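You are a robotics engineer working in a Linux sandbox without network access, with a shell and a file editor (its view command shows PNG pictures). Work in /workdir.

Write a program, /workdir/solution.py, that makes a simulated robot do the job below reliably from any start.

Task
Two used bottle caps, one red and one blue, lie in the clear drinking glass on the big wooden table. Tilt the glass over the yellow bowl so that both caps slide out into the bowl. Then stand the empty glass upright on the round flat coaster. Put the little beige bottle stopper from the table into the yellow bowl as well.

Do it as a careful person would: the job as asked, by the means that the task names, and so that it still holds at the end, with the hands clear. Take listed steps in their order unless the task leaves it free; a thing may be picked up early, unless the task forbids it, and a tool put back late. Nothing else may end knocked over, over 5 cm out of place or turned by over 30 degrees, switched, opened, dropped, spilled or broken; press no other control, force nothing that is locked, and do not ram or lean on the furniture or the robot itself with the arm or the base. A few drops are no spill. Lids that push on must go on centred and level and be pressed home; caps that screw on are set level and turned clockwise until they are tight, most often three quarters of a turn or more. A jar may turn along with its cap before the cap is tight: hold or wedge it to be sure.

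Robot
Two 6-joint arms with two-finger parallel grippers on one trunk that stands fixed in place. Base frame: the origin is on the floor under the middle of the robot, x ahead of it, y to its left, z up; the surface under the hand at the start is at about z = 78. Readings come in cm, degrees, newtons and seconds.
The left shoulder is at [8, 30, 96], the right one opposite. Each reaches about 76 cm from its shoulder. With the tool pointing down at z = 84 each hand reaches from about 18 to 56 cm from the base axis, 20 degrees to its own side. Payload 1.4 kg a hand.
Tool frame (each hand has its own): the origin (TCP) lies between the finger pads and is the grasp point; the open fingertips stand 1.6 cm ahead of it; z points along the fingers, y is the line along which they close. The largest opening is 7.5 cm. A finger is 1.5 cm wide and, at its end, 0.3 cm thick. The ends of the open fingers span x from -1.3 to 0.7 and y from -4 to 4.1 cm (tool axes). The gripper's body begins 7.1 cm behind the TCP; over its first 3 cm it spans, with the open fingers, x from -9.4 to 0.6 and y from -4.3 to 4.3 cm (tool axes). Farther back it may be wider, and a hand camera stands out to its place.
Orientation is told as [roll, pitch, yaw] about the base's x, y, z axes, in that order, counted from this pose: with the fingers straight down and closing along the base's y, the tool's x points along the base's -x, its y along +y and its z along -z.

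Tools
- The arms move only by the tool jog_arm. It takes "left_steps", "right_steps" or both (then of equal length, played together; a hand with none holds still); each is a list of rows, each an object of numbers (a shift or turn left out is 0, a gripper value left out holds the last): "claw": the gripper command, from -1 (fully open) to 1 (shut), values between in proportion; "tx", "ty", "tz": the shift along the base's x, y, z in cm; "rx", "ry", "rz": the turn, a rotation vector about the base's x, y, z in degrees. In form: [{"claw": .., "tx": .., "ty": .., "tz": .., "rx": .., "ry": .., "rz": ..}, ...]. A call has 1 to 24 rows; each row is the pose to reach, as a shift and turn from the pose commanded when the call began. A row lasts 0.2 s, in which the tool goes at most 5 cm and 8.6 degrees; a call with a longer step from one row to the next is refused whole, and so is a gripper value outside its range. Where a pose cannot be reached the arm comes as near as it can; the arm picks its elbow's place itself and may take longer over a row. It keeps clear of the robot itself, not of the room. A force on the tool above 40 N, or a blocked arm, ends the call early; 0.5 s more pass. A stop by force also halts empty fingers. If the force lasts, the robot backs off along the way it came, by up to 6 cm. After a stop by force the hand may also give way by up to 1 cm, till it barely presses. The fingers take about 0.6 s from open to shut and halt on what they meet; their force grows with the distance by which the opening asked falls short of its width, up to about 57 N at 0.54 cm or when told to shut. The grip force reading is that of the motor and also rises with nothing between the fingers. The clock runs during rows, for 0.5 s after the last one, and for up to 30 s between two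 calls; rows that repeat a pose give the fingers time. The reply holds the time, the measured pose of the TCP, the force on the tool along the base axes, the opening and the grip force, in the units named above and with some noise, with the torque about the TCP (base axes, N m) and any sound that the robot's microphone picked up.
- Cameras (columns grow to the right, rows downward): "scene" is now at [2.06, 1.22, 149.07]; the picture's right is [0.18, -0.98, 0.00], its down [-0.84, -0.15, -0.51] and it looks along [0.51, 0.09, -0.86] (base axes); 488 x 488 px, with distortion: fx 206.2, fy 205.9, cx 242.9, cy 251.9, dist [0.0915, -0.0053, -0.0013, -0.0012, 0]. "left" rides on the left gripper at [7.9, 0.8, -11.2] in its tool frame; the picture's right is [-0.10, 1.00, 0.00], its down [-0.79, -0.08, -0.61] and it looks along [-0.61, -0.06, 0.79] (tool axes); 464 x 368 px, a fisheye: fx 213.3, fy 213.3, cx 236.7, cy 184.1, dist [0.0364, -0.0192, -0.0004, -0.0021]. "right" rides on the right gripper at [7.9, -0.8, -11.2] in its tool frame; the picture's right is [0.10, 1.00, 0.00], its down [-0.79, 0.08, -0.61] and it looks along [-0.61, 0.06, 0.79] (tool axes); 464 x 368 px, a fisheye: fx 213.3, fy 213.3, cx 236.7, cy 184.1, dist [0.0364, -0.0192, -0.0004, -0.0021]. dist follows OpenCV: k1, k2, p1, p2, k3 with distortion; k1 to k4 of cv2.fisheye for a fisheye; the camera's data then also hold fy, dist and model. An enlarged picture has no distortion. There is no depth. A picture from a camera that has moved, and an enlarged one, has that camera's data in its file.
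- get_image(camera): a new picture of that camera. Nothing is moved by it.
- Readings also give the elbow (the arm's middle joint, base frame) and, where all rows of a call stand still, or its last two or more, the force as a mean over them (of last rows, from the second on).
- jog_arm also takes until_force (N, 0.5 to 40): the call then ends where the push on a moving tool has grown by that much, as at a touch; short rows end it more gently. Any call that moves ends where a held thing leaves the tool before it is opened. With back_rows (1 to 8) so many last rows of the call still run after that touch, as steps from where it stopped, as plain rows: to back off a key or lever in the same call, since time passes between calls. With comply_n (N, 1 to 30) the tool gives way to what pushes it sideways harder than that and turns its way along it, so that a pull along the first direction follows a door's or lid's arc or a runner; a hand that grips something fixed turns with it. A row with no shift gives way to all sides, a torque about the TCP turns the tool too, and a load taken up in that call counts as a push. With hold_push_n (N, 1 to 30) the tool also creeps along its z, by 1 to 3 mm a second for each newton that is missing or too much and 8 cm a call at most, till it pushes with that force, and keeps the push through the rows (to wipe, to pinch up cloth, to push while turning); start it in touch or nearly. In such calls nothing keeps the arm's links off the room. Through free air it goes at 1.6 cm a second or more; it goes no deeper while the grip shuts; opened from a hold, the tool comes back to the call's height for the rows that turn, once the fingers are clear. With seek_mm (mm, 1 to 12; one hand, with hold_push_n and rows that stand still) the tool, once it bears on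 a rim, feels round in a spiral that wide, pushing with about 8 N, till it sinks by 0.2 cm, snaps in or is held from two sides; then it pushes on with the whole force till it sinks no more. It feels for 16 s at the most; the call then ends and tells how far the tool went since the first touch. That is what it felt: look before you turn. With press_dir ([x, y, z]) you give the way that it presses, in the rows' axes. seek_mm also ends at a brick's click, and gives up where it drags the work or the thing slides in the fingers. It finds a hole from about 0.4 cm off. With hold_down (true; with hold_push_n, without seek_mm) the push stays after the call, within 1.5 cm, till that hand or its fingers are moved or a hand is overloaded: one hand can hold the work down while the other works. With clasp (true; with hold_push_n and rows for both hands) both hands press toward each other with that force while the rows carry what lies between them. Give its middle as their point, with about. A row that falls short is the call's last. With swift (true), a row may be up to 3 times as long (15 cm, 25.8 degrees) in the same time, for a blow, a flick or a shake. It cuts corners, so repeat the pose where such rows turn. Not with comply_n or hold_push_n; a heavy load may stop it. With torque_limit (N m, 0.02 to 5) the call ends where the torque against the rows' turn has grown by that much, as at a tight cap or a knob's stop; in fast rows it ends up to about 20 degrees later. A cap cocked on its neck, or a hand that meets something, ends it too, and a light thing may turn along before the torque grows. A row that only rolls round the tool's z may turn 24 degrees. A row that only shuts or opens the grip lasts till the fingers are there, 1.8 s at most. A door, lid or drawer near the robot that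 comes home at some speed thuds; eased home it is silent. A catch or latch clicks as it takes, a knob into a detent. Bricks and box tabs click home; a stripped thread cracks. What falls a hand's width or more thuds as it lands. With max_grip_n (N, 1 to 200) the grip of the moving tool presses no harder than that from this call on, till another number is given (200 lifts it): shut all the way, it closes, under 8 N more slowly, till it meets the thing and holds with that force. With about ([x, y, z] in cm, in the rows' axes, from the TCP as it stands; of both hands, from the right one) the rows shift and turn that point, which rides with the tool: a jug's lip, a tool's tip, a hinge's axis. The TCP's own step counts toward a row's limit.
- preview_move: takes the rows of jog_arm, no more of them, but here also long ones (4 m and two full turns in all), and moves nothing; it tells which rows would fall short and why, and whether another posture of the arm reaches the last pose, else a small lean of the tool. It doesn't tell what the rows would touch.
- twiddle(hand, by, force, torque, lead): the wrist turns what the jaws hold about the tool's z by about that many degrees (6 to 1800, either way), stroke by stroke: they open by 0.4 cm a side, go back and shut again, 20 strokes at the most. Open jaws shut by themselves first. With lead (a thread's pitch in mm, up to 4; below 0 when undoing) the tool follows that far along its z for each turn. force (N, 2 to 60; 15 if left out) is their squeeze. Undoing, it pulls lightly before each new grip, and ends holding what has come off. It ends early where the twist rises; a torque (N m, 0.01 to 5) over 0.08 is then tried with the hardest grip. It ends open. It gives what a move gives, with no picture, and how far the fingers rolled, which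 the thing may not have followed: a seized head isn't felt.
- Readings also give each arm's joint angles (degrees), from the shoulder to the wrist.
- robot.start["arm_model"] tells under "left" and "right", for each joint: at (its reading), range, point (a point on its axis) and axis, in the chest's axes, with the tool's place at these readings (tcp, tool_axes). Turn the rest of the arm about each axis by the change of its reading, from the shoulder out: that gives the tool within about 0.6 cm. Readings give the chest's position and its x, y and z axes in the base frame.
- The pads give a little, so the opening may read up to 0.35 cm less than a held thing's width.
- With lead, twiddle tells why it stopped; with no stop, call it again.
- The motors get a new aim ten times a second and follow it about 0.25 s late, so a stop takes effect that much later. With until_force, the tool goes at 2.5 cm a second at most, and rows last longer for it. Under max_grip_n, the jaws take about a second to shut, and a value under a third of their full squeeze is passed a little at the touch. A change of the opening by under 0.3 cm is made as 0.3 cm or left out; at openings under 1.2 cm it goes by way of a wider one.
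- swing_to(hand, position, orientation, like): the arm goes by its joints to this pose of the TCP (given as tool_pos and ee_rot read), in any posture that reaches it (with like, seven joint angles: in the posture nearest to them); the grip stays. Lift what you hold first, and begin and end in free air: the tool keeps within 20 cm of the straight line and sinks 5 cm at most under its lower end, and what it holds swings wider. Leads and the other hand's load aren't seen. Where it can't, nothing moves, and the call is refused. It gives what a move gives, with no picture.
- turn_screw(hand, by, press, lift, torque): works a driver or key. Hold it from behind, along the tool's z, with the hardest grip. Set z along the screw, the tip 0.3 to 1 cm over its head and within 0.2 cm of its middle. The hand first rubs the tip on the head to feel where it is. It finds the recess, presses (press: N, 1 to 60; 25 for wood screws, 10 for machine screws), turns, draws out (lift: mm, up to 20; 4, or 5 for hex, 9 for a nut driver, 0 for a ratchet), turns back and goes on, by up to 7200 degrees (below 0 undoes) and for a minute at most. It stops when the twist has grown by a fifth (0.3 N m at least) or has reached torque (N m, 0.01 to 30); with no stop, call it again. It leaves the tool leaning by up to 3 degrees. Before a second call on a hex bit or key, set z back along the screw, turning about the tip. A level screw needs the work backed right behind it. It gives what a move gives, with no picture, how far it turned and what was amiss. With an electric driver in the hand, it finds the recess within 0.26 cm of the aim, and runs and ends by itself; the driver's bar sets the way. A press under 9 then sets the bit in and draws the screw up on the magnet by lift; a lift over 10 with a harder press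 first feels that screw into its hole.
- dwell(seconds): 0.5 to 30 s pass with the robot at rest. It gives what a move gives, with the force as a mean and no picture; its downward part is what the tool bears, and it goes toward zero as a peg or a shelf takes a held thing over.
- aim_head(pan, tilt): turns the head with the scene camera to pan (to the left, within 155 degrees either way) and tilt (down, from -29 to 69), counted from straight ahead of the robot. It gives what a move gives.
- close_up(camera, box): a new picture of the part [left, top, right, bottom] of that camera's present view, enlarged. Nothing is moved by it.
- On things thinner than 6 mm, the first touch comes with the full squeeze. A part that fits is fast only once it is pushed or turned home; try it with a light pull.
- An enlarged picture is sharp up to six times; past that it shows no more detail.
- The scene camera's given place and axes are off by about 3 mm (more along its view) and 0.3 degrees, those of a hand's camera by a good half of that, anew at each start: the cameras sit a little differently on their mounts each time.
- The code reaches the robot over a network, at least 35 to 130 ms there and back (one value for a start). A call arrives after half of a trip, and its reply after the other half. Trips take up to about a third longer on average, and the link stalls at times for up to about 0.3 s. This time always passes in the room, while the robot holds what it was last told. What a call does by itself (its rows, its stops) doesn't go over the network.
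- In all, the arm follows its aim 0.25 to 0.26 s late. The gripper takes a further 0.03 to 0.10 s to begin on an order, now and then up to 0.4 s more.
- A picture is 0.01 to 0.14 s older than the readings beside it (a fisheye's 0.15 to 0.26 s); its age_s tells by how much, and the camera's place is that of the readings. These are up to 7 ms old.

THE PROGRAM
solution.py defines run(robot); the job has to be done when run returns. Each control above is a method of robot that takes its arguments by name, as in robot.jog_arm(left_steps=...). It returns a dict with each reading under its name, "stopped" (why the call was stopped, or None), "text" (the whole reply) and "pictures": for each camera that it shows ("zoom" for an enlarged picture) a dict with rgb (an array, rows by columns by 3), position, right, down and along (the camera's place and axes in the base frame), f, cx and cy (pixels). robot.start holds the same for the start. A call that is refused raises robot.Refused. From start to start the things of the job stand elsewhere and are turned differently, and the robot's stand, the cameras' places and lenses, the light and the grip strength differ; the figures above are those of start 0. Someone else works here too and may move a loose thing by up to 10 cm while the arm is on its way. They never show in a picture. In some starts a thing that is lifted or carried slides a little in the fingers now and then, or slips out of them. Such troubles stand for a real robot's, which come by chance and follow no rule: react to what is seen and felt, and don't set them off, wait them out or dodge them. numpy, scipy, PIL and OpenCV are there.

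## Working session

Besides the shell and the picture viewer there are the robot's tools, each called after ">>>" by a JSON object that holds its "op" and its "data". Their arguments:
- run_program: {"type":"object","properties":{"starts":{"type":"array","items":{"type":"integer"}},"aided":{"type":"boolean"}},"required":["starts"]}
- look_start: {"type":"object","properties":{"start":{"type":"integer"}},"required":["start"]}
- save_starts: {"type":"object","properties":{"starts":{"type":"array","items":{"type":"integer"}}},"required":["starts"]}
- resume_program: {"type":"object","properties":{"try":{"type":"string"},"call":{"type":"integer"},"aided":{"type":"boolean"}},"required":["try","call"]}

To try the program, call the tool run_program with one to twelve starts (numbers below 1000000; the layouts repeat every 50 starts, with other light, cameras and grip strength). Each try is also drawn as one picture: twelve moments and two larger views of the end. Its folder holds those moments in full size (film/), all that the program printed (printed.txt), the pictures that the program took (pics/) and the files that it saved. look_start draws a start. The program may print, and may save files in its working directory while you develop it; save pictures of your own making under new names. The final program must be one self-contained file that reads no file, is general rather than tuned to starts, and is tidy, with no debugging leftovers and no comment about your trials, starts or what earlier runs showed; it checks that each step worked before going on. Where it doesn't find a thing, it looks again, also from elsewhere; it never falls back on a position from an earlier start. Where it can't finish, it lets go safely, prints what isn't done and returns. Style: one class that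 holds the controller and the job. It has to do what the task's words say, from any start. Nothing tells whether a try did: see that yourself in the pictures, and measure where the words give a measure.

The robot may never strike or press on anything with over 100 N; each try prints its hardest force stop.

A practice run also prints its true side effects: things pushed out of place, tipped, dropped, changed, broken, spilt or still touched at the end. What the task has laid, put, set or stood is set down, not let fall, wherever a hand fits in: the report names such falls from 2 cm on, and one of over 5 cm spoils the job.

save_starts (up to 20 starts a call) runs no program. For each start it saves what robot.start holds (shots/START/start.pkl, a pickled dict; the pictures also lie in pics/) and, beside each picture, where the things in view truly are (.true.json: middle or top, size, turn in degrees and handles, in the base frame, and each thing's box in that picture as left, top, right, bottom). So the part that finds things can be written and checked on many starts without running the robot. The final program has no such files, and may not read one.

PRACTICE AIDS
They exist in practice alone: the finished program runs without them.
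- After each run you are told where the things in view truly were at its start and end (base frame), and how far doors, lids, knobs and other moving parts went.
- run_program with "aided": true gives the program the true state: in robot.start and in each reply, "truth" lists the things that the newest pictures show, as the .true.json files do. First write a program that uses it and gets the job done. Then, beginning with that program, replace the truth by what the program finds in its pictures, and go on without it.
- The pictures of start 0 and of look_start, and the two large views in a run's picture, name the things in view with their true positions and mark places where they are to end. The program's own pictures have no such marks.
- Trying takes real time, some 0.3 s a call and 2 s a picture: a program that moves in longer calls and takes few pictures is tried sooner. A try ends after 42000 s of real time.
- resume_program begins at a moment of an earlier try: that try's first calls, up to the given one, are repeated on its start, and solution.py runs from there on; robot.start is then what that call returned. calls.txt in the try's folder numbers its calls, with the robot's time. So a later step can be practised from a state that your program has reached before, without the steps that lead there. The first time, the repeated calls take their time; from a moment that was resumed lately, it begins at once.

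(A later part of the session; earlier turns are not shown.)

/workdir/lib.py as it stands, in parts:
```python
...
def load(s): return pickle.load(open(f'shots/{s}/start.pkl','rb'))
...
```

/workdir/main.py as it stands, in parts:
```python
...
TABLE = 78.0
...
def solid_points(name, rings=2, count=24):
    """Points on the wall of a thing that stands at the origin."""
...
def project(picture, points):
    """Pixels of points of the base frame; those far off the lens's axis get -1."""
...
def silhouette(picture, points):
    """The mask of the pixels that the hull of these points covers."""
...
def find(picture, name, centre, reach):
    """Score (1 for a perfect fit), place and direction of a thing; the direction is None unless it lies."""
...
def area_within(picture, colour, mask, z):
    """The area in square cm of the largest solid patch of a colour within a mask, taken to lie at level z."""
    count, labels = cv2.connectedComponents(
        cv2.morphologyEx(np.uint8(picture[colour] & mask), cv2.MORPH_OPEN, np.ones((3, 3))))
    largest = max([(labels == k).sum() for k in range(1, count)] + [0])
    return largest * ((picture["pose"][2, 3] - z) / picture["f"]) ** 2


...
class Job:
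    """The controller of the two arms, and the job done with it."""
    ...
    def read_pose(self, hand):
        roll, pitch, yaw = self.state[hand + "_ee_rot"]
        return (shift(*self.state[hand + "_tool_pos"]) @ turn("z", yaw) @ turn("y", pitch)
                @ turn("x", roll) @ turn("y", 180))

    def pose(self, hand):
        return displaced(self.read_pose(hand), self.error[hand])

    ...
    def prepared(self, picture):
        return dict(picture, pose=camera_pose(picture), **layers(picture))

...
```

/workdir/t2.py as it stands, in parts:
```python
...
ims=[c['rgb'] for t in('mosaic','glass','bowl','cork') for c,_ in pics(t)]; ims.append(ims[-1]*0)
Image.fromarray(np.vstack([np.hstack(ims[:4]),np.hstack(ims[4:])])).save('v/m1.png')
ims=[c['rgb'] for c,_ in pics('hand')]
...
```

```bash
cd /workdir && sed -n 800,1145p main.py; cat devwrap.py; cat mk.sh
```

```text
        if found is None and way not in hidden:
            self.survey()
            self.require(name)
            if np.linalg.norm(self.places[name] - last) < 1.0:
                hidden.add(way)
            return True
        if found is not None:
            self.places[name], self.lying[name] = found
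        lies = self.lying[name]
        turned = lay != lies and (None in (lay, lies) or abs((lies - lay + 45) % 90 - 45) > 20)
        if turned or np.linalg.norm(self.places[name] - last) > 1.2:
            self.rise(hand)
            return True
        return False

    def require(self, *names):
        missing = [name for name in names if name not in self.places]
        if missing:
            raise RuntimeError("not found: " + ", ".join(missing))

    # ------------------------------------------------------------ planning

    def choose(self, hand, name, options, gap, wanted=3.0):
        """The cheapest of (cost, pose) whose stations the arm reaches with room to spare, or None."""
        best, least = None, np.inf
        for cost, pose in sorted(options, key=lambda option: option[0]):
            stations = [station(pose, way) for way in WAYS[name].values()]
            if cost < least and all(self.solve(hand, s, 3) is not None for s in stations):
                room = min(self.clearance(apply(s, hand_points(gap)), [name, "coaster"]) for s in stations)
                cost += 2.5 * max(0.0, wanted - room)
                if room > 0.6 and cost < least:
                    best, least = pose, cost
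        return best

    def swings(self, hand, place):
        """Level frames at a place, turned from the arm's own direction, each with its cost."""
        outward = place[:2] - self.arm[hand]["base"][:2]
        bearing = np.degrees(np.arctan2(outward[1], outward[0]))
        return [(abs(swing) / 25, shift(*place) @ turn("z", bearing + swing)) for swing in range(-90, 91, 6)]

    def plan(self, hand, name, place, holds, direction=None):
        """The tool's pose for having a thing at place in one of these holds, or None.

        A thing that lies in a direction is taken across or along it.
        """
        frames = self.swings(hand, place)
        if direction is not None:
            frames = [(cost, frame) for cost, frame in frames if abs((facing(frame) - direction + 45) % 90 - 45) < 7]
        options = [(cost + 1.2 * rank, frame @ np.linalg.inv(hold))
                   for cost, frame in frames for rank, hold in enumerate(holds)]
        return self.choose(hand, name, options, GRIPS[name][0])

    def plan_grip(self, hand, name):
        direction = self.lying[name]
        return self.plan(hand, name, self.places[name], HOLDS[name] if direction is None else LYING_HOLDS, direction)

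    def plan_into_bowl(self, hand):
        """The tool's pose with the held thing on the bowl's floor, as steep as the arm reaches."""
        name, options = self.held[hand], []
        points = apply(self.hold[hand], solid_points(name))
        for (cost, frame), pitch, ahead, drop in itertools.product(
                self.swings(hand, self.places["bowl"])[10:-10], range(68, 32, -5),
                (0.0, 0.8, -0.8, -1.6), (0.0, 0.5, 1.0, 1.6, 2.4)):
            pose = frame @ shift(ahead) @ turn("y", 90 + pitch) @ shift(*-points.mean(axis=0))
            pose[2, 3] += TABLE + BOWL_FLOOR + drop - apply(pose, points)[:, 2].min()
            if apply(pose, hand_points(0.0))[:, 2].min() > TABLE + BOWL_FLOOR + 0.2:
                options.append((cost + (68 - pitch) / 20 + abs(ahead) / 2 + 2 * drop, pose))
        return self.choose(hand, name, options, round(self.width[hand] + 1.5, 1), 1.6)

    def free_spots(self, name):
        """Places between the arms with room for a thing, the roomiest and most central first."""
        spots = [np.array([x, y, TABLE]) for x in np.arange(41.0, 60.0, 3) for y in np.arange(-15.0, 16.0, 3)]
        room = [min(self.clearance(spot + solid_points(name)), 6.0) for spot in spots]
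        order = np.argsort([np.linalg.norm(s[:2] - [49, 0]) / 5 - r for s, r in zip(spots, room)])
        return [spots[k] for k in order if room[k] > 1.5]

    # ------------------------------------------------------------ taking and putting

    def approach(self, hand, name, target, planner, ways, gap=None):
        """Go through the stations of planner()'s pose, planning anew when the target has moved.

        Gives that pose as corrected by the last look, or None where the planner finds none.
        """
        hidden = set()
        for _ in range(8):
            pose = planner()
            if pose is None:
                return None
            for way in ways:
                if way == "above":
                    self.travel(hand, station(pose, WAYS[name][way]), gap)
                else:
                    self.line(hand, station(pose, WAYS[name][way]))
                if target is None:
                    self.sight(hand)
                    continue
                last = self.places[target]
                if self.follow_up(hand, target, way, hidden):
                    break
                pose = shift(*self.places[target] - last) @ pose
            else:
                return pose
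        raise RuntimeError(f"the {target} doesn't stay where it was seen")

    def take(self, name, goal):
        """Grip and lift a thing with the hand nearest to the goal that reaches it; give that hand."""
        self.require(name, goal)
        opening, force, narrowest, widest = GRIPS[name]
        for hand in sorted(HANDS, key=lambda h: np.linalg.norm(self.places[goal] - self.arm[h]["base"])):
            pose = self.approach(hand, name, name, lambda: self.plan_grip(hand, name),
                                 ("above", "before", "close"), opening)
            if pose is not None:
                break
            self.park(hand)
        else:
            raise RuntimeError(f"the {name} is out of reach")
        self.line(hand, station(pose, WAYS[name]["near"]), 1.0)
        self.settle(hand, station(pose, WAYS[name]["near"]), 0.3)
        self.line(hand, pose, 0.7)
        self.sight(hand)
        self.align(hand, pose, 0.25)
        self.set_fingers(hand, 0.0, max_grip_n=force)
        if not narrowest < self.gap(hand) < widest:
            self.let_go(hand, name, opening)
            raise RuntimeError(f"the {hand} hand missed the {name}")
        self.hold[hand] = np.linalg.inv(self.pose(hand)) @ shift(*self.places.pop(name)) @ turn("z", facing(pose))
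        self.hold[hand][1, 3] = 0.0
        self.held[hand], self.width[hand] = name, self.gap(hand)
        self.rise(hand)
        return hand

    def put(self, hand, target, planner):
        """Set the held thing down with the tool at planner()'s pose; tell whether there was one."""
        name = self.held[hand]
        pose = self.approach(hand, name, target, planner, ("above", "over"))
        if pose is None:
            return False
        self.align(hand, station(pose, WAYS[name]["over"]), 0.3)
        self.touch_down(hand, pose, 0.3 if target == "bowl" else 2.5)
        if target != "bowl":
            self.places[name] = (pose @ self.hold[hand])[:3, 3]
        self.let_go(hand, name, OPENING if name == "glass" else self.width[hand] + 1.5)
        return True

    def touch_down(self, hand, rest, beyond):
        """Lower the held thing in small steps until the hand no longer follows."""
        heights = [self.pose(hand)[2, 3] - rest[2, 3]]
        for aim in np.arange(heights[0] - 0.3, -beyond, -0.3):
            self.through_poses(hand, [shift(z=aim) @ rest])
            heights.append(self.pose(hand)[2, 3] - rest[2, 3])
            behind = heights[-1] - aim
            stalled = len(heights) > 2 and heights[-3] - heights[-1] < 0.22
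            if stalled and behind > (0.4 if heights[-1] < 0.5 else 1.0):
                break
        self.through_poses(hand, [shift(z=heights[-1]) @ rest])

    def let_go(self, hand, name, opening):
        """Open the fingers and draw the hand off the thing."""
        self.held[hand] = None
        self.set_fingers(hand, opening)
        self.line(hand, station(self.pose(hand), WAYS[name]["before"]), 1.0)
        self.rise(hand)

    def set_aside(self, hand):
        """Stand the held thing on the table, if possible where the other hand can take it too."""
        name, other = self.held[hand], HANDS[1 - HANDS.index(hand)]
        for shared, spot in itertools.product((True, False), self.free_spots(name)):
            if shared and self.plan(other, name, spot, HOLDS[name][:1]) is None:
                continue
            if self.put(hand, None, lambda: self.plan(hand, name, spot, [self.hold[hand]])):
                return
        raise RuntimeError(f"no room to stand the {name} on the table")

    # ------------------------------------------------------------ pouring

    def pour_pose(self, hand, side, azimuth, tilt, above=0.0):
        """The tool's pose with the glass tilted over the bowl, as low as the hand allows.

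        The glass tips towards azimuth, over the point of its lip that lies `side` degrees round
        from the one farthest from the hand.
        """
        _, radius, height = SOLIDS["glass"]
        lip = self.hold[hand] @ turn("z", side) @ shift(radius, 0, height)
        pose = (shift(*self.places["bowl"]) @ turn("z", azimuth) @ shift(-POUR_LEAD)
                @ turn("y", tilt) @ np.linalg.inv(lip))
        points = apply(pose, self.load_points(hand))
        floor = np.full(len(points), TABLE + above)
        for name, place in self.places.items():
            apart = np.linalg.norm(points[:, :2] - place[:2], axis=1) - SOLIDS[name][1]
            floor = np.maximum(floor, place[2] + SOLIDS[name][2] - 3 * np.maximum(apart - 1.5, 0))
        return shift(z=(floor + 1.7 - points[:, 2]).max()) @ pose

    def plan_pour(self, hand, deepest):
        """The side and azimuth of the lowest pour that the arm can do to this tilt, or None."""
        start, options = self.joints(hand), []
        for side, azimuth in itertools.product(range(-70, 71, 10), range(0, 360, 10)):
            path = []
            for tilt in (deepest, 98, 80, POUR_START):
                pose = self.pour_pose(hand, side, azimuth, tilt, 7.0 * (tilt == POUR_START))
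                q = self.solve(hand, pose, 3)
                if q is None:
                    break
                links = np.array([link[:3, 3] for link in self.chain(hand, q)[:3]])
                if min(self.clearance(links), links[:, 2].min() - TABLE) < 6.5:
                    break
                path.append((q, apply(pose @ self.hold[hand], [0, 0, SOLIDS["glass"][2]])[2]))
            else:
                leeway = min(min(self.leeway(hand, q), (q[2] - self.arm[hand]["bend"] - 6) / 3) for q, _ in path)
                cost = (path[1][1] + 0.25 * max(0.0, 10 - leeway) + (abs(side) / 50) ** 3
                        + abs(path[-1][0] - start).max() / 60)
                options.append((cost, side, azimuth, [q for q, _ in path[::-1]]))
        for _, side, azimuth, path in sorted(options, key=lambda option: option[0])[:12]:
            on_the_way = [tilt_of(self.pose_at(hand, q) @ self.hold[hand]) for q in np.linspace(start, path[0], 12)]
            if max(on_the_way) < POUR_START + 10 and self.allowed(hand, [start] + path):
                return side, azimuth
        return None

    def allowed(self, hand, corners):
        """Whether the robot would follow this path by the joints without falling short."""
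        start = self.chain(hand, self.command[hand])[3]
        path = [q for a, b in zip(corners, corners[1:]) for q in np.linspace(a, b, 6)[1:]]
        rows = [as_row(difference(start, self.chain(hand, q)[3])) for q in path]
        return "fall short" not in self.robot.preview_move(**{hand + "_steps": rows})["text"]

    def caps_in_glass(self, hand):
        """Whether the hand's camera shows a cap at the bottom of the held glass."""
        picture = self.sight(hand)
        bottom = silhouette(picture, apply(self.pose(hand) @ self.hold[hand], solid_points("glass", 4)[:48]))
        bottom &= ~silhouette(picture, self.places["bowl"] + solid_points("bowl") * [0.8, 0.8, 0.7])
        return max((picture[COLOUR[cap]] & bottom).sum() for cap in CAPS) > 60

    def pour(self, hand):
        """Tilt the held glass over the bowl until it is empty; tell whether this hand can."""
        tilts, hidden = [116, 110, 105], set()
        for _ in range(8):
            for deepest in tilts:
                choice = self.plan_pour(hand, deepest)
                if choice:
                    break
            else:
                return False
            self.travel(hand, self.pour_pose(hand, *choice, POUR_START, 7.5))
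            if self.follow_up(hand, "bowl", "above", hidden):
                continue
            self.line(hand, shift(z=0.8) @ self.pour_pose(hand, *choice, 72), 1.0)
            if self.follow_up(hand, "bowl", "over", hidden):
                continue
            self.align(hand, self.pour_pose(hand, *choice, 72), 0.5)
            path = [self.pour_pose(hand, *choice, tilt) for tilt in np.arange(74, deepest + 1, 1.5)]
            self.through_poses(hand, path)
            self.state = self.robot.dwell(seconds=1.0)
            self.through_poses(hand, [shift(z=0.8) @ pose for pose in path[::-2]])
            self.line(hand, self.pour_pose(hand, *choice, POUR_START, 7.5))
            if not self.caps_in_glass(hand):
                return True
            tilts = [min(deepest + 14, 140), deepest + 7, deepest]
        raise RuntimeError("the glass is not emptied over the bowl")

    # ------------------------------------------------------------ the job

    def empty_glass(self):
        hand = self.take("glass", "bowl")
        self.emptied = self.pour(hand)
        if self.emptied:
            self.stand_glass(hand)
        else:
            self.set_aside(hand)

    def stand_glass(self, hand=None):
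        def planner():
            top = self.places["coaster"] + [0, 0, SOLIDS["coaster"][2]]
            return self.plan(hand, "glass", top, [self.hold[hand]])

        self.require("coaster")
        hand = hand or self.take("glass", "coaster")
        if not self.put(hand, "coaster", planner):
            self.set_aside(hand)

    def put_into_bowl(self, name):
        hand = self.take(name, "bowl")
        if not self.put(hand, "bowl", lambda: self.plan_into_bowl(hand)):
            self.set_aside(hand)

    def glass_on_coaster(self):
        """Whether the rim is where it would be with the glass in the coaster's middle; notes its place if near."""
        if not {"glass", "coaster"} <= set(self.places):
            return False
        rim = self.places["glass"] + [0, 0, SOLIDS["glass"][2]]
        foot = through(self.view, rim, rim[2] + SOLIDS["coaster"][2]) - [0, 0, SOLIDS["glass"][2]]
        off = np.linalg.norm(foot[:2] - self.places["coaster"][:2])
        if off < SOLIDS["coaster"][0]:
            self.places["glass"] = foot
        return off < 1.5

    def open_steps(self):
        """What the last survey shows as not done, in order: what is amiss, and the step that mends it."""
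        steps = []
        if not self.emptied:
            steps.append(("the caps are not poured out", self.empty_glass))
        if not self.glass_on_coaster():
            steps.append(("the glass does not stand on the coaster", self.stand_glass))
        for name in [cap for cap in CAPS if cap in self.places] + ["cork"]:
            if name not in self.in_bowl:
                steps.append((f"the {name} is not in the bowl", functools.partial(self.put_into_bowl, name)))
        return steps

    def free_hands(self):
        """After a mishap: set down what is still held, and open the fingers clear of the things."""
        for hand in HANDS:
            self.rise(hand)
            if self.held[hand]:
                self.set_aside(hand)
            elif self.gap(hand) < OPENING - 0.5:
                self.set_fingers(hand, OPENING)

    def attempt(self, step):
        """Do a step and tell whether it ran through."""
        try:
            step()
            return True
        except (RuntimeError, self.robot.Refused) as mishap:
            print(f"Mishap: {mishap}")
            return False

    def run(self):
        steps = []
        for rounds_left in range(12, -1, -1):
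            if not self.attempt(self.survey):
                self.attempt(self.free_hands)
                continue
            steps = self.open_steps()
            if not steps or not rounds_left:
                break
            if not self.attempt(steps[0][1]):
                self.attempt(self.free_hands)
        for amiss, _ in steps:
            print(f"Not done: {amiss}.")
        for cap in CAPS:
            if self.emptied and cap not in self.in_bowl and cap not in self.places:
                print(f"Not confirmed: the {cap} is not seen in the bowl.")
        if not steps:
            print("The glass stands empty on the coaster, and the cork is in the bowl.")


def run(robot):
    Job(robot).run()


import pickle as _pk, traceback as _tb
_out=open('trace.txt','w')
def _f(a):
    if isinstance(a,np.ndarray):
        if a.shape==(4,4): return 'P'+str(a[:3,3].round(2).tolist())
        return str(a.round(2).tolist()) if a.size<8 else 'arr'
    if isinstance(a,(tuple,list)): return '('+','.join(_f(x) for x in a[:6])+')'
    if isinstance(a,dict): return 'pic' if 'rgb' in a else '{'+','.join(k+':'+_f(v) for k,v in a.items())+'}'
    if isinstance(a,(float,np.floating)): return f'{a:.2f}'
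    return 'fn' if callable(a) else str(a)
class _Rec:
    def __init__(s,r): s._r=r; s.start=r.start; s.Refused=r.Refused; s.log=[('start',r.start,r.start)]; s.st=r.start; s.T={}; s.job=None
    def __getattr__(s,n):
        def call(**k):
            r=getattr(s._r,n)(**k)
            if 'left_tool_pos' in r: s.st=r
            r2=dict(r); r2['args']=k
            if s.job is not None: r2['job']=_pk.loads(_pk.dumps({a:getattr(s.job,a) for a in('error','held','hold','places','width')}))
            s.log.append((k.get('camera',n) if n=='get_image' else n,r2,s.st))
            ex=[l for l in r['text'].split('\n') if 'reach' in l or 'sound' in l or 'short' in l or 'heard' in l]
            if r.get('stopped') or (ex and n!='preview_move') or 'short' in r['text']: print(len(s.log)-1,'!!',n,r.get('stopped'),ex,file=_out)
            for t in r.get('truth',[]):
                o=s.T.get(t['name']); 
                if 'cap' in t['name'] or 'bread' in t['name']: continue
                if o is None or np.linalg.norm(np.subtract(o,t['centre']))>0.4: print(len(s.log)-1,'   truth',t['name'],t['centre'],t.get('tilt'),file=_out); s.T[t['name']]=t['centre']
            return r
        return call
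def run(robot):
    rec=_Rec(robot); job=Job(rec); rec.job=job
    def wrap(o,n,extra=None,pre=False):
        fn=getattr(o,n) if o is job else o[n]
        def w(*a,**k):
            if pre: print(len(rec.log)-1,'>>',n,*[_f(x) for x in a],file=_out)
            r=fn(*a,**k)
            if not pre or extra: print(len(rec.log)-1,'  ',n,*[_f(x) for x in a],'->',_f(r),extra(a,r) if extra else '',file=_out)
            return r
        if o is job: setattr(o,n,w)
        else: o[n]=w
    for n in TRACE_PRE:
        if hasattr(job,n): wrap(job,n,pre=True)
    wrap(job,'survey',lambda a,r:_f(job.places),True)
    wrap(job,'sight',lambda a,r:f"{r['sure']} {_f(job.error[a[0]])} gap {job.gap(a[0])}")
    wrap(job,'align',lambda a,r:_f(difference(a[1],job.pose(a[0]))))
    wrap(job,'touch_down',lambda a,r:_f(difference(a[1],job.pose(a[0]))))
    for n in TRACE_POST:
        if hasattr(job,n): wrap(job,n)
    for n in TRACE_FN:
        if n in globals(): wrap(globals(),n)
    try: job.run()
    except Exception: _tb.print_exc(file=_out); print(_tb.format_exc().strip().split('\n')[-1])
    finally: _out.flush(); _pk.dump(rec.log,open('log.pkl','wb'))
TRACE_PRE=['take','put','pour','set_aside','recover','let_go','approach']
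TRACE_POST=['plan_pour','caps_in_glass','look','caps_in_bowl','glass_stands','check_hold','plan_into_bowl']
TRACE_FN=['find']
cat main.py devwrap.py > solution.py
```

```bash
cd /workdir && cat t24.py; cat scan.py; cat ends.py; cat show.py; ls runs; ls runs/009* | head -30
```

```text
import sys,pickle,types,glob,time
from main import *
np.set_printoptions(linewidth=220,suppress=True,precision=2)
R={}
def add(k,v,tag): R.setdefault(k,[]).append((v,tag))
for d in sorted(sum([glob.glob(f'runs/{a}_*') for a in sys.argv[1:]],[])):
    log=pickle.load(open(d+'/log.pkl','rb')); J=Job(types.SimpleNamespace(start=log[0][1])); tr=open(d+'/trace.txt').read().split('\n'); tag=d.split('start')[-1]
    ends=[int(l.split()[0]) for l in tr if ' survey ->' in l]
    for e in [ends[0],ends[-1]] if len(ends)<3 else [ends[0],ends[-2],ends[-1]]:
        if log[e][0]!='close_up': continue
        pics=[J.prepared(log[k][1]['pictures']['zoom']) for k in range(e-2,e+1)]; cs=[np.array([52.,y,78]) for y in(32,0,-32)]; J.places={}
        for name in SOLIDS:
            f=sorted([find(p,name,c,32) for p,c in zip(pics,cs)],key=lambda f:-f[0]); 
            if name=='bowl': J.places['bowl']=f[0][1]
            inb=name in('cork',*CAPS) and any(J.bowl_shows(p,name) for p in pics)
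            if name in('cork',*CAPS):
                foot, top = np.split(solid_points("bowl"), 2); ar=[]
                for p in pics:
                    m=silhouette(p,J.places["bowl"]+top*[0.93,0.93,1])&silhouette(p,J.places["bowl"]+np.vstack([foot,foot+[0,0,3]])*[1.1,1.1,1]); ar.append(area_within(p,COLOUR[name],m,TABLE))
                add((name,'area','first' if e==ends[0] else 'last' if e==ends[-1] else 'mid'),max(ar),tag)
            if not inb: add((name,'best','first' if e==ends[0] else 'later'),f[0][0],f'{tag}/{f[0][2]}')
            o=[x[0] for x in f if np.linalg.norm(x[1]-f[0][1])>3]
            if o: add((name,'other',''),o[0],tag)
    for l in tr:
        w=l.split()
        if len(w)>3 and w[1]=='look' and w[3]!='glass':
            k=int(w[0]); h=w[2]; name=w[3]
            while log[k][0]!=h: k-=1
            n,r,st=log[k]; J.state=st; J.error=log[k+1][1]['job']['error']; p=J.prepared(r['pictures'][h]); p['pose']=J.pose(h)@np.linalg.inv(J.read_pose(h))@p['pose']
            last=r['job']['places'][name]; s,pl,di=find(p,name,last,12); key=(name,'hand',r['job']['held'][h])
            add(key,s,f'{tag}:{k}/{di}'); add(key+('err',),np.linalg.norm(pl-last),f'{tag}:{k}')
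for k,v in sorted(R.items(),key=str):
    v.sort(); print(k,len(v),' '.join(f'{a:.2f}({b})' for a,b in v[:3]),'..',f'{v[len(v)//2][0]:.2f}','..',' '.join(f'{a:.2f}({b})' for a,b in v[-3:]), 'LYING',[b for a,b in v if '/' in b and 'None' not in b] if k[0]=='cork' else '')
import sys,glob,pickle,re
import numpy as np
for d in sorted(glob.glob(f'runs/{sys.argv[1]}_*'),key=lambda x:int(x.split('start')[-1])):
    tr=open(d+'/trace.txt').read().split('\n'); log=pickle.load(open(d+'/log.pkl','rb'))
    gaps=[]; 
    for k,(n,r,st) in enumerate(log):
        j=r.get('job')
        if j:
            for h in('left','right'):
                if j['held'][h] and h+'_finger_gap' in r:
                    g=(h[0]+j['held'][h][0],r[h+'_finger_gap'])
                    if not gaps or gaps[-1][1]!=g[0] or abs(gaps[-1][2]-g[1])>0.04: gaps.append((k,*g))
    print(d[5:],' '.join(f'{k}:{a}{g}' for k,a,g in gaps),'| None looks',[l.split()[0]+l.split()[3] for l in tr if 'look' in l and 'None' in l],'unsure',[l.split()[0] for l in tr if 'sight' in l and 'False' in l])
    for l in tr:
        if '!!' in l or 'Error' in l: print('    ',l[:200])
    seen={}
    for l in tr:
        m=re.search(r'truth (enamel bowl|cork coaster) (.*)',l)
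        if m:
            if m[1] in seen: print('    ',l)
            seen[m[1]]=1
import sys,glob,pickle
import numpy as np,cv2,types
from main import *
from PIL import Image
ims=[]
for d in sorted(glob.glob(f'runs/{sys.argv[1]}_*'),key=lambda x:int(x.split('start')[-1])):
    log=pickle.load(open(d+'/log.pkl','rb')); b=[r['job']['places']['bowl'] for n,r,st in log if 'bowl' in r.get('job',{}).get('places',{})][-1]
    best=None
    for n,r,st in [l for l in log if l[0]=='close_up'][-4:]:
        p=r['pictures']['zoom']; p=dict(p,pose=camera_pose(p)); px=project(p,b+solid_points('bowl')*1.15)
        m=min(px.min(),488-px.max())
        if best is None or m>0 or m>best[0]: best=(m,p,px)
    m,p,px=best; c=(px.min(0)+px.max(0))/2; w=int(np.ptp(px,axis=0).max())
    im=cv2.resize(cv2.getRectSubPix(p['rgb'],(w,w),tuple(map(float,c))),(240,240),interpolation=cv2.INTER_CUBIC)
    cv2.putText(im,d.split('start')[-1],(5,20),0,0.7,(0,255,0),2); ims.append(im)
while len(ims)%6: ims.append(ims[0]*0)
Image.fromarray(np.vstack([np.hstack(ims[i:i+6]) for i in range(0,len(ims),6)])).save('v/m0.png')
import sys
from lib import *
from PIL import Image
log=pickle.load(open(sys.argv[1]+'/log.pkl','rb')); tags=sys.argv[2].split(','); W=int(sys.argv[3]) if len(sys.argv)>3 else 4
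sc=float(sys.argv[4]) if len(sys.argv)>4 else 1
ims=[]
for k,(n,r,st) in enumerate(log):
    if n in tags or str(k) in tags:
        for c in r['pictures'].values():
            im=np.zeros((488,488,3),np.uint8); a=c['rgb']; a=a[::-1,::-1] if a.shape[1]==464 else a; im[:a.shape[0],:a.shape[1]]=a
            cv2.putText(im,f'{k} {n}',(5,20),0,0.7,(0,255,0),2); ims.append(cv2.resize(im,None,fx=sc,fy=sc,interpolation=cv2.INTER_AREA))
while len(ims)%W: ims.append(ims[0]*0)
Image.fromarray(np.vstack([np.hstack(ims[i:i+W]) for i in range(0,len(ims),W)])).save('v/m0.png')
003_start0
004_start0
005_start0
006_start0
007_start1
007_start10
007_start13
007_start17
007_start2
007_start22
007_start24
007_start28
007_start4
007_start6
007_start7
007_start9
008_start0
008_start1
008_start2
008_start3
009_start10
009_start11
009_start12
009_start13
009_start14
009_start3
009_start4
009_start5
009_start6
009_start7
009_start8
009_start9
runs/009_start10:
calls.txt
film
film.png
log.pkl
pics
printed.txt
solution.py
trace.txt

runs/009_start11:
calls.txt
film
film.png
log.pkl
pics
printed.txt
solution.py
trace.txt

runs/009_start12:
calls.txt
film
film.png
log.pkl
pics
printed.txt
solution.py
trace.txt
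```

View /workdir/start0/pics/000_scene.png

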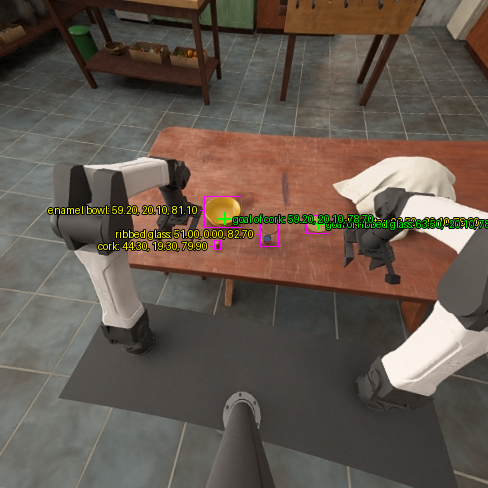

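```bash
cd /workdir && python ends.py 009 && cp v/m0.png v/ends009.png && cat > t25.py <<'E'
import sys,pickle,types,glob,time
from main import *
from PIL import Image
ims=[]
for d in sorted(sum([glob.glob(f'runs/{a}_*') for a in sys.argv[1:]],[])):
    log=pickle.load(open(d+'/log.pkl','rb')); J=Job(types.SimpleNamespace(start=log[0][1])); tr=open(d+'/trace.txt').read().split('\n'); tag=d.split('start')[-1]
    for l in tr:
        w=l.split()
        if len(w)>3 and w[1]=='look' and w[3]=='bowl':
            k=int(w[0]); h=w[2]; name=w[3]
            while log[k][0]!=h: k-=1
            n,r,st=log[k]; J.state=st; J.error=log[k+1][1]['job']['error']; p=J.prepared(r['pictures'][h]); p['pose']=J.pose(h)@np.linalg.inv(J.read_pose(h))@p['pose']
            if r['job']['held'][h]!='glass': continue
            last=r['job']['places'][name]; s,pl,di=find(p,name,last,12)
            im=p['rgb'].copy()
            for q in project(p,last+solid_points('bowl',2,40)): cv2.circle(im,tuple(int(x) for x in q),1,(0,255,0),-1)
            for q in project(p,pl+solid_points('bowl',2,40)): cv2.circle(im,tuple(int(x) for x in q),1,(255,0,255),-1)
            cv2.putText(im,f'{tag}:{k} {s:.2f} {np.linalg.norm(pl-last):.1f}',(5,20),0,0.7,(0,255,0),2); ims.append(cv2.resize(im,None,fx=.7,fy=.7,interpolation=cv2.INTER_AREA))
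ims=ims[:20]
while len(ims)%4: ims.append(ims[0]*0)
Image.fromarray(np.vstack([np.hstack(ims[i:i+4]) for i in range(0,len(ims),4)])).save('v/m1.png')
E
python t25.py 009
```

```text
(no output)
```

View /workdir/v/ends009.png

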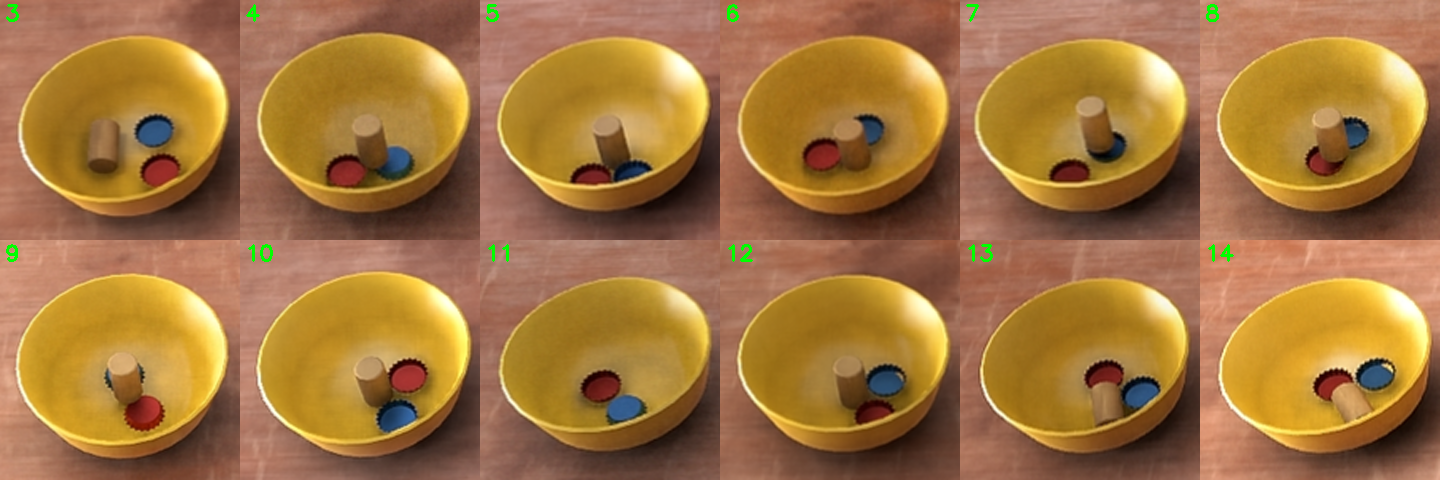

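View /workdir/v/m1.png

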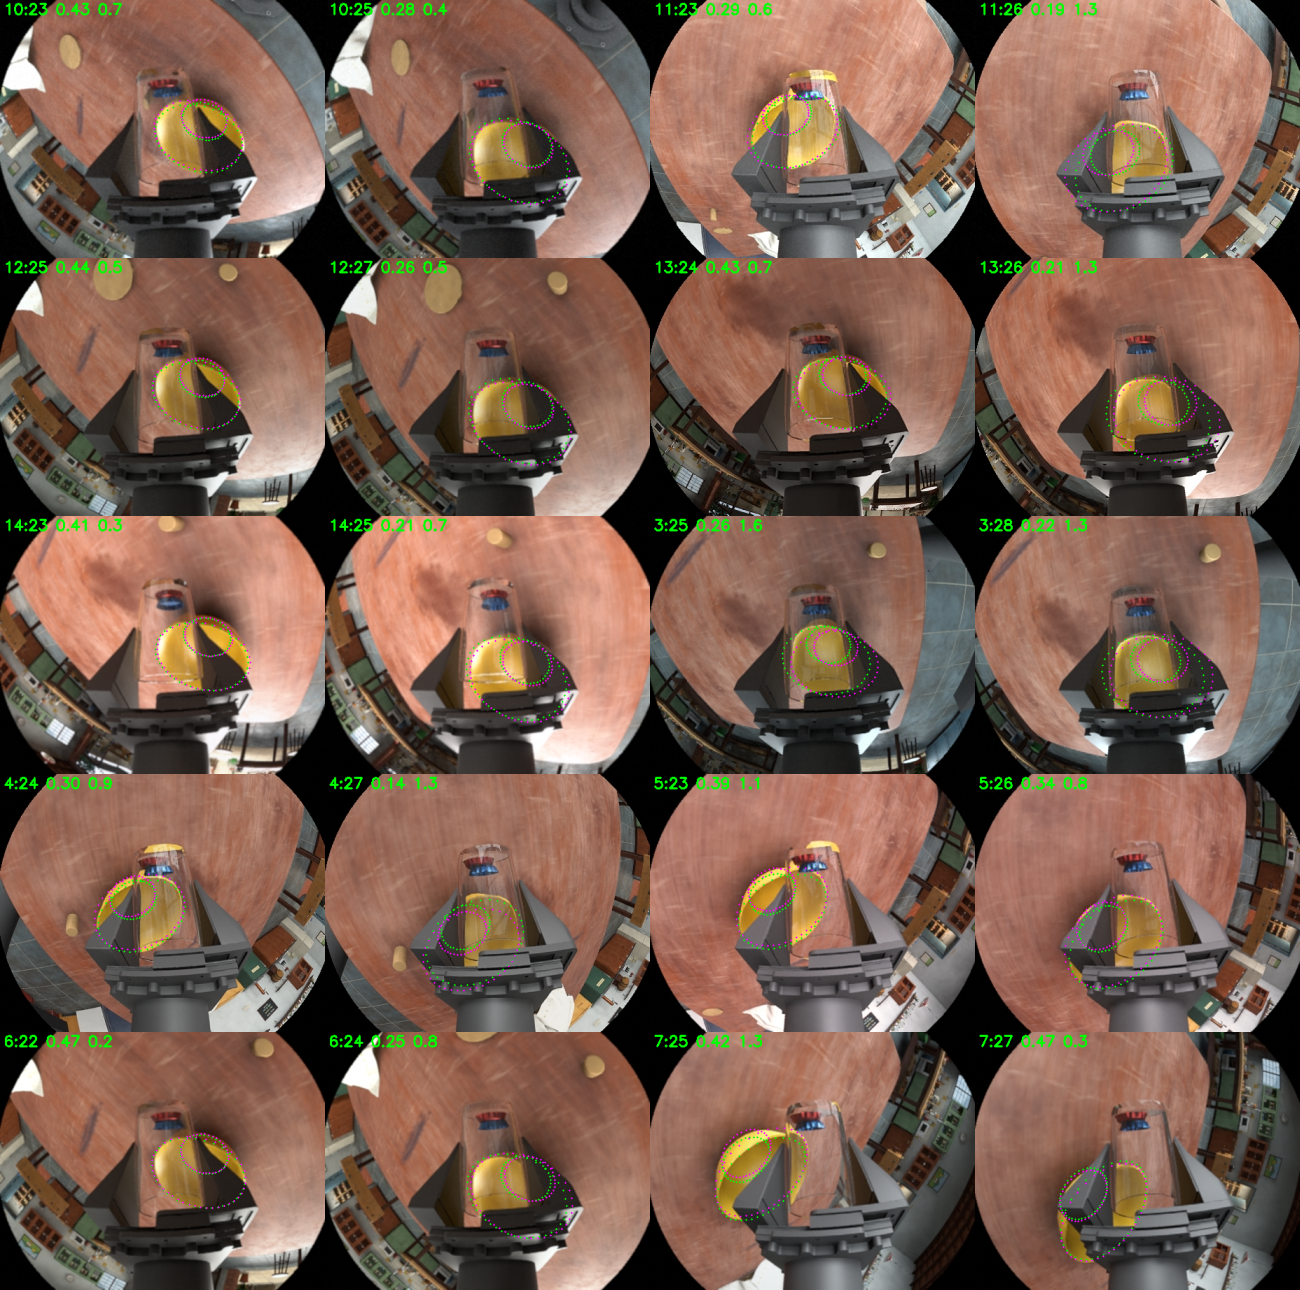

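```bash
cd /workdir && cat > t26.py <<'E'
import sys,pickle,types,glob,time
from main import *
np.set_printoptions(linewidth=220,suppress=True,precision=2)
def stat(picture,place):
    inner, outer, around = [silhouette(picture, place + solid_points("bowl") * [s, s, 1]) for s in (0.85, 1.15, 2.5)]
    y=picture['yellow']
    fits=(y&inner).sum(); mis=(y&~outer&around).sum()+(picture['wood']&inner).sum()
    return fits,mis/max(fits,1)
T=[];F={3:[],5:[],8:[]}
for d in sorted(sum([glob.glob(f'runs/{a}_*') for a in sys.argv[1:]],[])):
    log=pickle.load(open(d+'/log.pkl','rb')); J=Job(types.SimpleNamespace(start=log[0][1])); tr=open(d+'/trace.txt').read().split('\n'); tag=d.split('start')[-1]
    for l in tr:
        w=l.split()
        if len(w)>3 and w[1]=='look' and w[3]=='bowl':
            k=int(w[0]); h=w[2]; name=w[3]
            while log[k][0]!=h: k-=1
            n,r,st=log[k]; J.state=st; J.error=log[k+1][1]['job']['error']; p=J.prepared(r['pictures'][h]); p['pose']=J.pose(h)@np.linalg.inv(J.read_pose(h))@p['pose']
            last=np.r_[[t['centre'] for t in log[0][1]['truth'] if 'bowl' in t['name']][0][:2],78]
            s=stat(p,last); T.append((round(s[1],2),s[0],tag,k,r['job']['held'][h]))
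            for D in F:
                for a in np.arange(8)*np.pi/4:
                    s=stat(p,last+[D*np.cos(a),D*np.sin(a),0]); F[D].append((round(s[1],2),s[0],tag,k,r['job']['held'][h]))
T.sort(); print(T[-12:]); print(sorted(T,key=lambda t:t[1])[:6])
for D in F: F[D].sort(); print(D,F[D][:8],np.percentile([f[0] for f in F[D]],[5,10,25,50]))
E
python t26.py 009
cat > t27.py <<'E'
import sys,pickle,types,glob,time
from main import *
np.set_printoptions(linewidth=220,suppress=True,precision=2)
for d in sorted(sum([glob.glob(f'runs/{a}_*') for a in sys.argv[1:]],[])):
    log=pickle.load(open(d+'/log.pkl','rb')); J=Job(types.SimpleNamespace(start=log[0][1])); tr=open(d+'/trace.txt').read().split('\n'); tag=d.split('start')[-1]
    ends=[int(l.split()[0]) for l in tr if ' survey ->' in l]; out=[]
    for e in ends:
        if log[e][0]!='close_up': continue
        pics=[J.prepared(log[k][1]['pictures']['zoom']) for k in range(e-2,e+1)]; cs=[np.array([52.,y,78]) for y in(32,0,-32)]
        b=max([find(p,'bowl',c,32) for p,c in zip(pics,cs)],key=lambda f:f[0])[1]
        foot, top = np.split(solid_points("bowl"), 2); ar=[]; sc=[]
        for p in pics[:2]:
            m=silhouette(p,b+top*[0.93,0.93,1])&silhouette(p,b+np.vstack([foot,foot+[0,0,3]])*[1.1,1.1,1])
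            if m.sum()<100: continue
            g=cv2.GaussianBlur(p['grey'],(0,0),0.9)
            p['dark']=(p['tan']|p['wood'])&(g<np.median(g[m])-0.08)
            ar.append(area_within(p,'dark',m,TABLE)); sc.append(find(p,'cork',b,4)[0])
        out.append(f'{max(ar):.2f}/{max(sc):.2f}')
    print(tag,out)
E
python t27.py 009 008
```

```text
[(np.float64(0.25), np.int64(4436), '13', 24, 'glass'), (np.float64(0.3), np.int64(3925), '6', 22, 'glass'), (np.float64(0.3), np.int64(4074), '12', 25, 'glass'), (np.float64(0.3), np.int64(4540), '9', 25, 'glass'), (np.float64(0.34), np.int64(4052), '5', 23, 'glass'), (np.float64(0.38), np.int64(3128), '11', 23, 'glass'), (np.float64(0.4), np.int64(3083), '4', 24, 'glass'), (np.float64(0.46), np.int64(3267), '5', 26, 'glass'), (np.float64(0.48), np.int64(3554), '14', 25, 'glass'), (np.float64(0.64), np.int64(4075), '14', 23, 'glass'), (np.float64(0.72), np.int64(2507), '8', 26, 'glass'), (np.float64(0.9), np.int64(3354), '8', 23, 'glass')]
[(np.float64(0.72), np.int64(2507), '8', 26, 'glass'), (np.float64(0.25), np.int64(3003), '4', 27, 'glass'), (np.float64(0.12), np.int64(3066), '7', 27, 'glass'), (np.float64(0.4), np.int64(3083), '4', 24, 'glass'), (np.float64(0.38), np.int64(3128), '11', 23, 'glass'), (np.float64(0.24), np.int64(3157), '11', 26, 'glass')]
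3 [(np.float64(0.12), np.int64(4392), '3', 28, 'glass'), (np.float64(0.16), np.int64(5238), '3', 25, 'glass'), (np.float64(0.17), np.int64(4810), '3', 25, 'glass'), (np.float64(0.17), np.int64(8389), '7', 118, 'cork'), (np.float64(0.18), np.int64(8846), '13', 117, 'cork'), (np.float64(0.19), np.int64(8298), '8', 123, 'cork'), (np.float64(0.19), np.int64(8380), '11', 130, 'cork'), (np.float64(0.2), np.int64(5399), '3', 28, 'glass')] [0.24 0.29 0.39 0.57]
5 [(np.float64(0.38), np.int64(3239), '3', 28, 'glass'), (np.float64(0.41), np.int64(4332), '10', 25, 'glass'), (np.float64(0.43), np.int64(2446), '4', 27, 'glass'), (np.float64(0.43), np.int64(3403), '9', 28, 'glass'), (np.float64(0.47), np.int64(3302), '11', 26, 'glass'), (np.float64(0.5), np.int64(2185), '4', 27, 'glass'), (np.float64(0.5), np.int64(2339), '11', 26, 'glass'), (np.float64(0.51), np.int64(4645), '13', 26, 'glass')] [0.71 0.86 1.11 1.37]
8 [(np.float64(1.03), np.int64(2829), '5', 26, 'glass'), (np.float64(1.26), np.int64(2800), '7', 27, 'glass'), (np.float64(1.31), np.int64(2667), '10', 25, 'glass'), (np.float64(1.34), np.int64(1794), '11', 26, 'glass'), (np.float64(1.43), np.int64(15653), '7', 120, 'cork'), (np.float64(1.59), np.int64(2491), '6', 24, 'glass'), (np.float64(1.59), np.int64(7733), '7', 120, 'cork'), (np.float64(1.6), np.int64(2484), '12', 27, 'glass')] [1.87 2.23 2.71 3.49]
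0 ['0.00/-0.03', '0.15/0.18', '0.15/0.19', '1.06/0.44']
1 ['0.00/0.10', '0.16/0.36']
2 ['0.00/0.12']
3 ['0.00/-0.03', '0.00/-0.03', '0.00/-0.03', '0.00/-0.03', '0.00/-0.03', '0.00/-0.03', '0.00/-0.03', '0.00/-0.03', '0.00/-0.03']
10 ['0.00/-0.03', '0.00/0.38', '0.00/0.37']
11 ['0.00/-0.09', '0.09/0.28', '0.09/0.28']
12 ['0.00/-0.09', '0.00/0.28', '0.18/0.32']
13 ['0.00/0.10', '0.24/0.41', '0.22/0.43', '1.31/0.39']
14 ['0.00/0.15', '0.00/0.41', '0.00/0.40', '0.33/0.36']
3 ['0.00/0.04', '0.19/0.36', '1.26/0.37']
4 ['0.00/-0.18', '0.00/-0.02', '0.00/-0.02', '0.72/0.42']
5 ['0.00/-0.03', '0.00/0.04', '0.00/0.05', '0.46/0.28']
6 ['0.00/-0.03', '0.41/0.37', '0.31/0.38']
7 ['0.00/-0.15', '0.00/0.31', '0.00/0.30', '0.29/0.43']
8 ['0.00/-0.03', '0.08/0.28', '0.00/0.29', '0.76/0.50']
9 ['0.00/0.12', '0.00/0.26', '0.00/0.27', '0.45/0.42']
```

```bash
cd /workdir && cat > t28.py <<'E'
import sys,pickle,types,glob,time
from main import *
from PIL import Image
def cls(p):
    im=np.zeros_like(p['rgb'])
    for k,c in (('wood',(110,60,50)),('tan',(0,200,200)),('yellow',(255,255,0)),('red',(255,0,0)),('blue',(0,0,255))): im[p[k]]=c
    return im
ims=[]
for s,k in ((8,23),(8,26),(14,23),(5,26),(4,24)):
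    log=pickle.load(open(f'runs/009_start{s}/log.pkl','rb')); J=Job(types.SimpleNamespace(start=log[0][1]))
    p=J.prepared(log[k][1]['pictures']['left']); ims.append(np.vstack([p['rgb'][80:340,90:380],cls(p)[80:340,90:380]]))
top=np.hstack(ims)
ims=[]
for s in (14,7,9,10,13):
    d=f'runs/009_start{s}'
    log=pickle.load(open(d+'/log.pkl','rb')); J=Job(types.SimpleNamespace(start=log[0][1])); tr=open(d+'/trace.txt').read().split('\n')
    ends=[int(l.split()[0]) for l in tr if ' survey ->' in l]; col=[]
    for e in (ends[1],len(log)-1):
        ks=[k for k in range(e+1) if log[k][0]=='close_up'][-4:]
        b=log[ks[-1]][1]['job']['places'].get('bowl', log[ends[1]+1][1]['job']['places']['bowl'])
        best=None
        for k in ks:
            p=J.prepared(log[k][1]['pictures']['zoom']); px=project(p,b+solid_points('bowl')*1.05); m=min(px.min(),488-px.max())
            if best is None or (m>0 and best[0]<0) or (best[0]<0 and m>best[0]): best=(m,p,px)
        m,p,px=best; c=(px.min(0)+px.max(0))/2; w=int(np.ptp(px,axis=0).max())
        col.append(np.hstack([cv2.resize(cv2.getRectSubPix(a,(w,w),tuple(map(float,c))),(145,145)) for a in (p['rgb'],cls(p))]))
    ims.append(np.vstack(col))
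Image.fromarray(np.vstack([top,np.hstack(ims)])).save('v/m1.png')
E
python t28.py
```

```text
(no output)
```

View /workdir/v/m1.png

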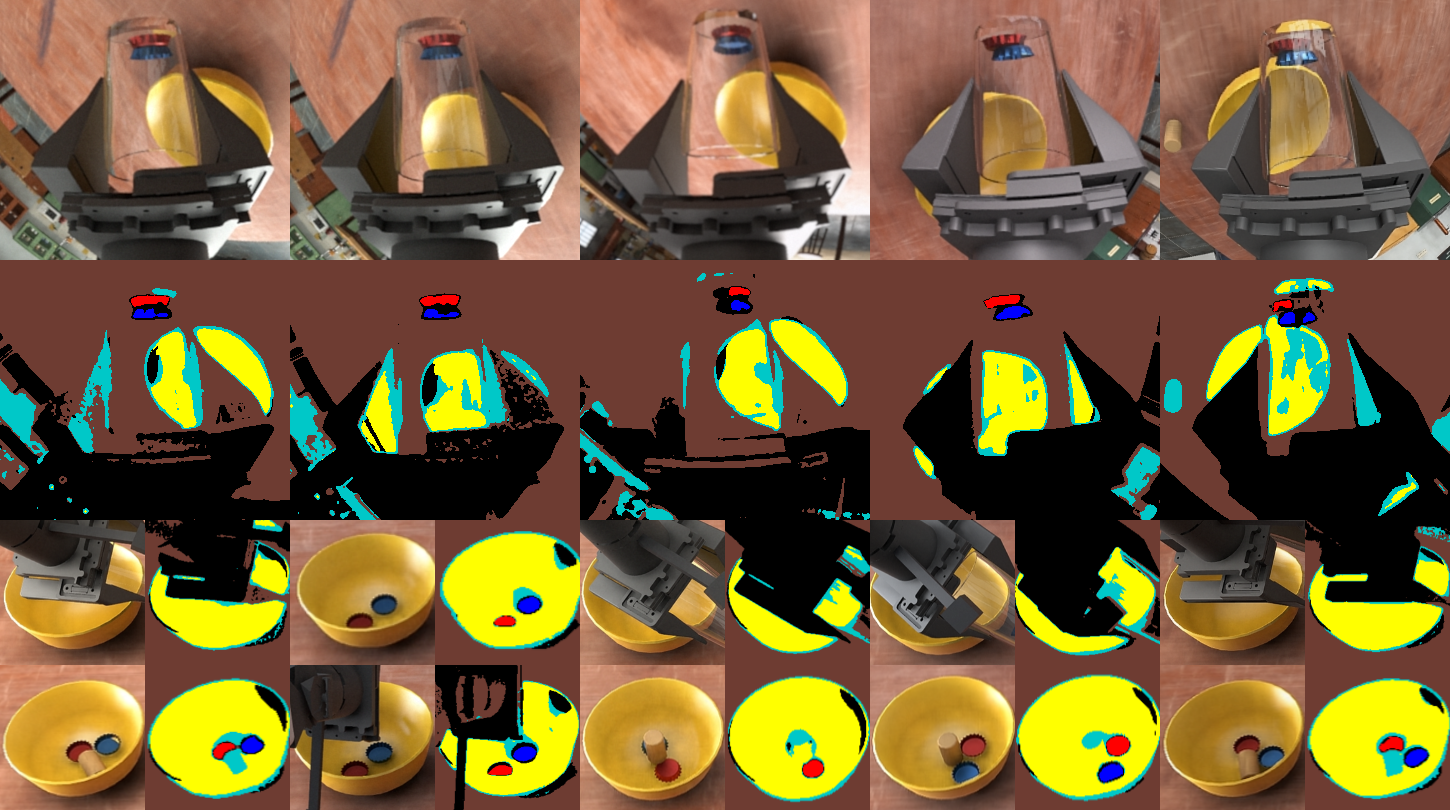

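```bash
cd /workdir && cat > t27.py <<'E'
import sys,pickle,types,glob,time
from main import *
from PIL import Image
np.set_printoptions(linewidth=220,suppress=True,precision=2)
rows=[]
for d in sorted(sum([glob.glob(f'runs/{a}_*') for a in sys.argv[1:]],[])):
    log=pickle.load(open(d+'/log.pkl','rb')); J=Job(types.SimpleNamespace(start=log[0][1])); tr=open(d+'/trace.txt').read().split('\n'); tag=d.split('start')[-1]
    ends=[int(l.split()[0]) for l in tr if ' survey ->' in l]; out=[]; ims=[]
    for e in ends:
        if log[e][0]!='close_up': continue
        pics=[J.prepared(log[k][1]['pictures']['zoom']) for k in range(e-2,e+1)]; cs=[np.array([52.,y,78]) for y in(32,0,-32)]
        b=max([find(p,'bowl',c,32) for p,c in zip(pics,cs)],key=lambda f:f[0])[1]
        foot, top = np.split(solid_points("bowl"), 2); ar=[]; sc=[]
        for p in pics[:2]:
            m=silhouette(p,b+top*[0.93,0.93,1])&silhouette(p,b+np.vstack([foot,foot+[0,0,3]])*[1.1,1.1,1])
            if m.sum()<100: continue
            rgb = cv2.GaussianBlur(p["rgb"].astype(np.float32), (0, 0), 0.9) + 4
            warm=np.log(rgb[...,0]/rgb[...,1]); sal=np.log(rgb[...,1]/rgb[...,2])
            v=warm-np.median(warm[m&p['yellow']]); s=sal-np.median(sal[m&p['yellow']])
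            near=cv2.dilate(np.uint8(p['red']),np.ones((7,7)))>0
            p['dark']=(v>0.04)&(s<-0.15)&~near
            ar.append((m.sum(),area_within(p,'dark',m,TABLE),p,v,m))
        ar.sort(key=lambda a:-a[0]); _,_,p,v,m=ar[0]
        px=project(p,b+solid_points('bowl')*.8);c=tuple(map(float,(px.min(0)+px.max(0))/2)); w=int(np.ptp(px,axis=0).max())
        vv=np.uint8(np.clip(128+v*600,0,255)); vv=np.dstack([vv]*3); vv[p['dark']&m,2]=0
        ims.append(np.hstack([cv2.resize(cv2.getRectSubPix(a,(w,w),c),(120,120)) for a in (p['rgb'],vv)]))
        out.append(f'{max(a[1] for a in ar):.2f}')
    print(tag,out); rows.append(np.vstack([ims[min(1,len(ims)-1)],ims[-1]]))
while len(rows)%6: rows.append(rows[0]*0)
Image.fromarray(np.vstack([np.hstack(rows[i:i+6]) for i in range(0,len(rows),6)])).save('v/m1.png')
E
python t27.py 009 008
```

```text
0 ['0.00', '0.00', '0.00', '0.80']
1 ['0.00', '0.00']
2 ['0.00']
3 ['0.00', '0.00', '0.00', '0.00', '0.00', '0.00', '0.00', '0.00', '0.00']
10 ['0.00', '0.00', '2.67']
11 ['0.00', '0.00', '0.00']
12 ['0.00', '0.00', '0.52']
13 ['0.00', '0.00', '0.00', '0.87']
14 ['0.00', '0.00', '0.00', '0.29']
3 ['0.00', '0.00', '1.82']
4 ['0.00', '0.00', '0.00', '0.33']
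5 ['0.00', '0.00', '0.00', '1.37']
6 ['0.00', '0.00', '0.58']
7 ['0.00', '0.00', '0.00', '1.23']
8 ['0.00', '0.00', '0.00', '0.73']
9 ['0.00', '0.00', '0.00', '0.74']
```

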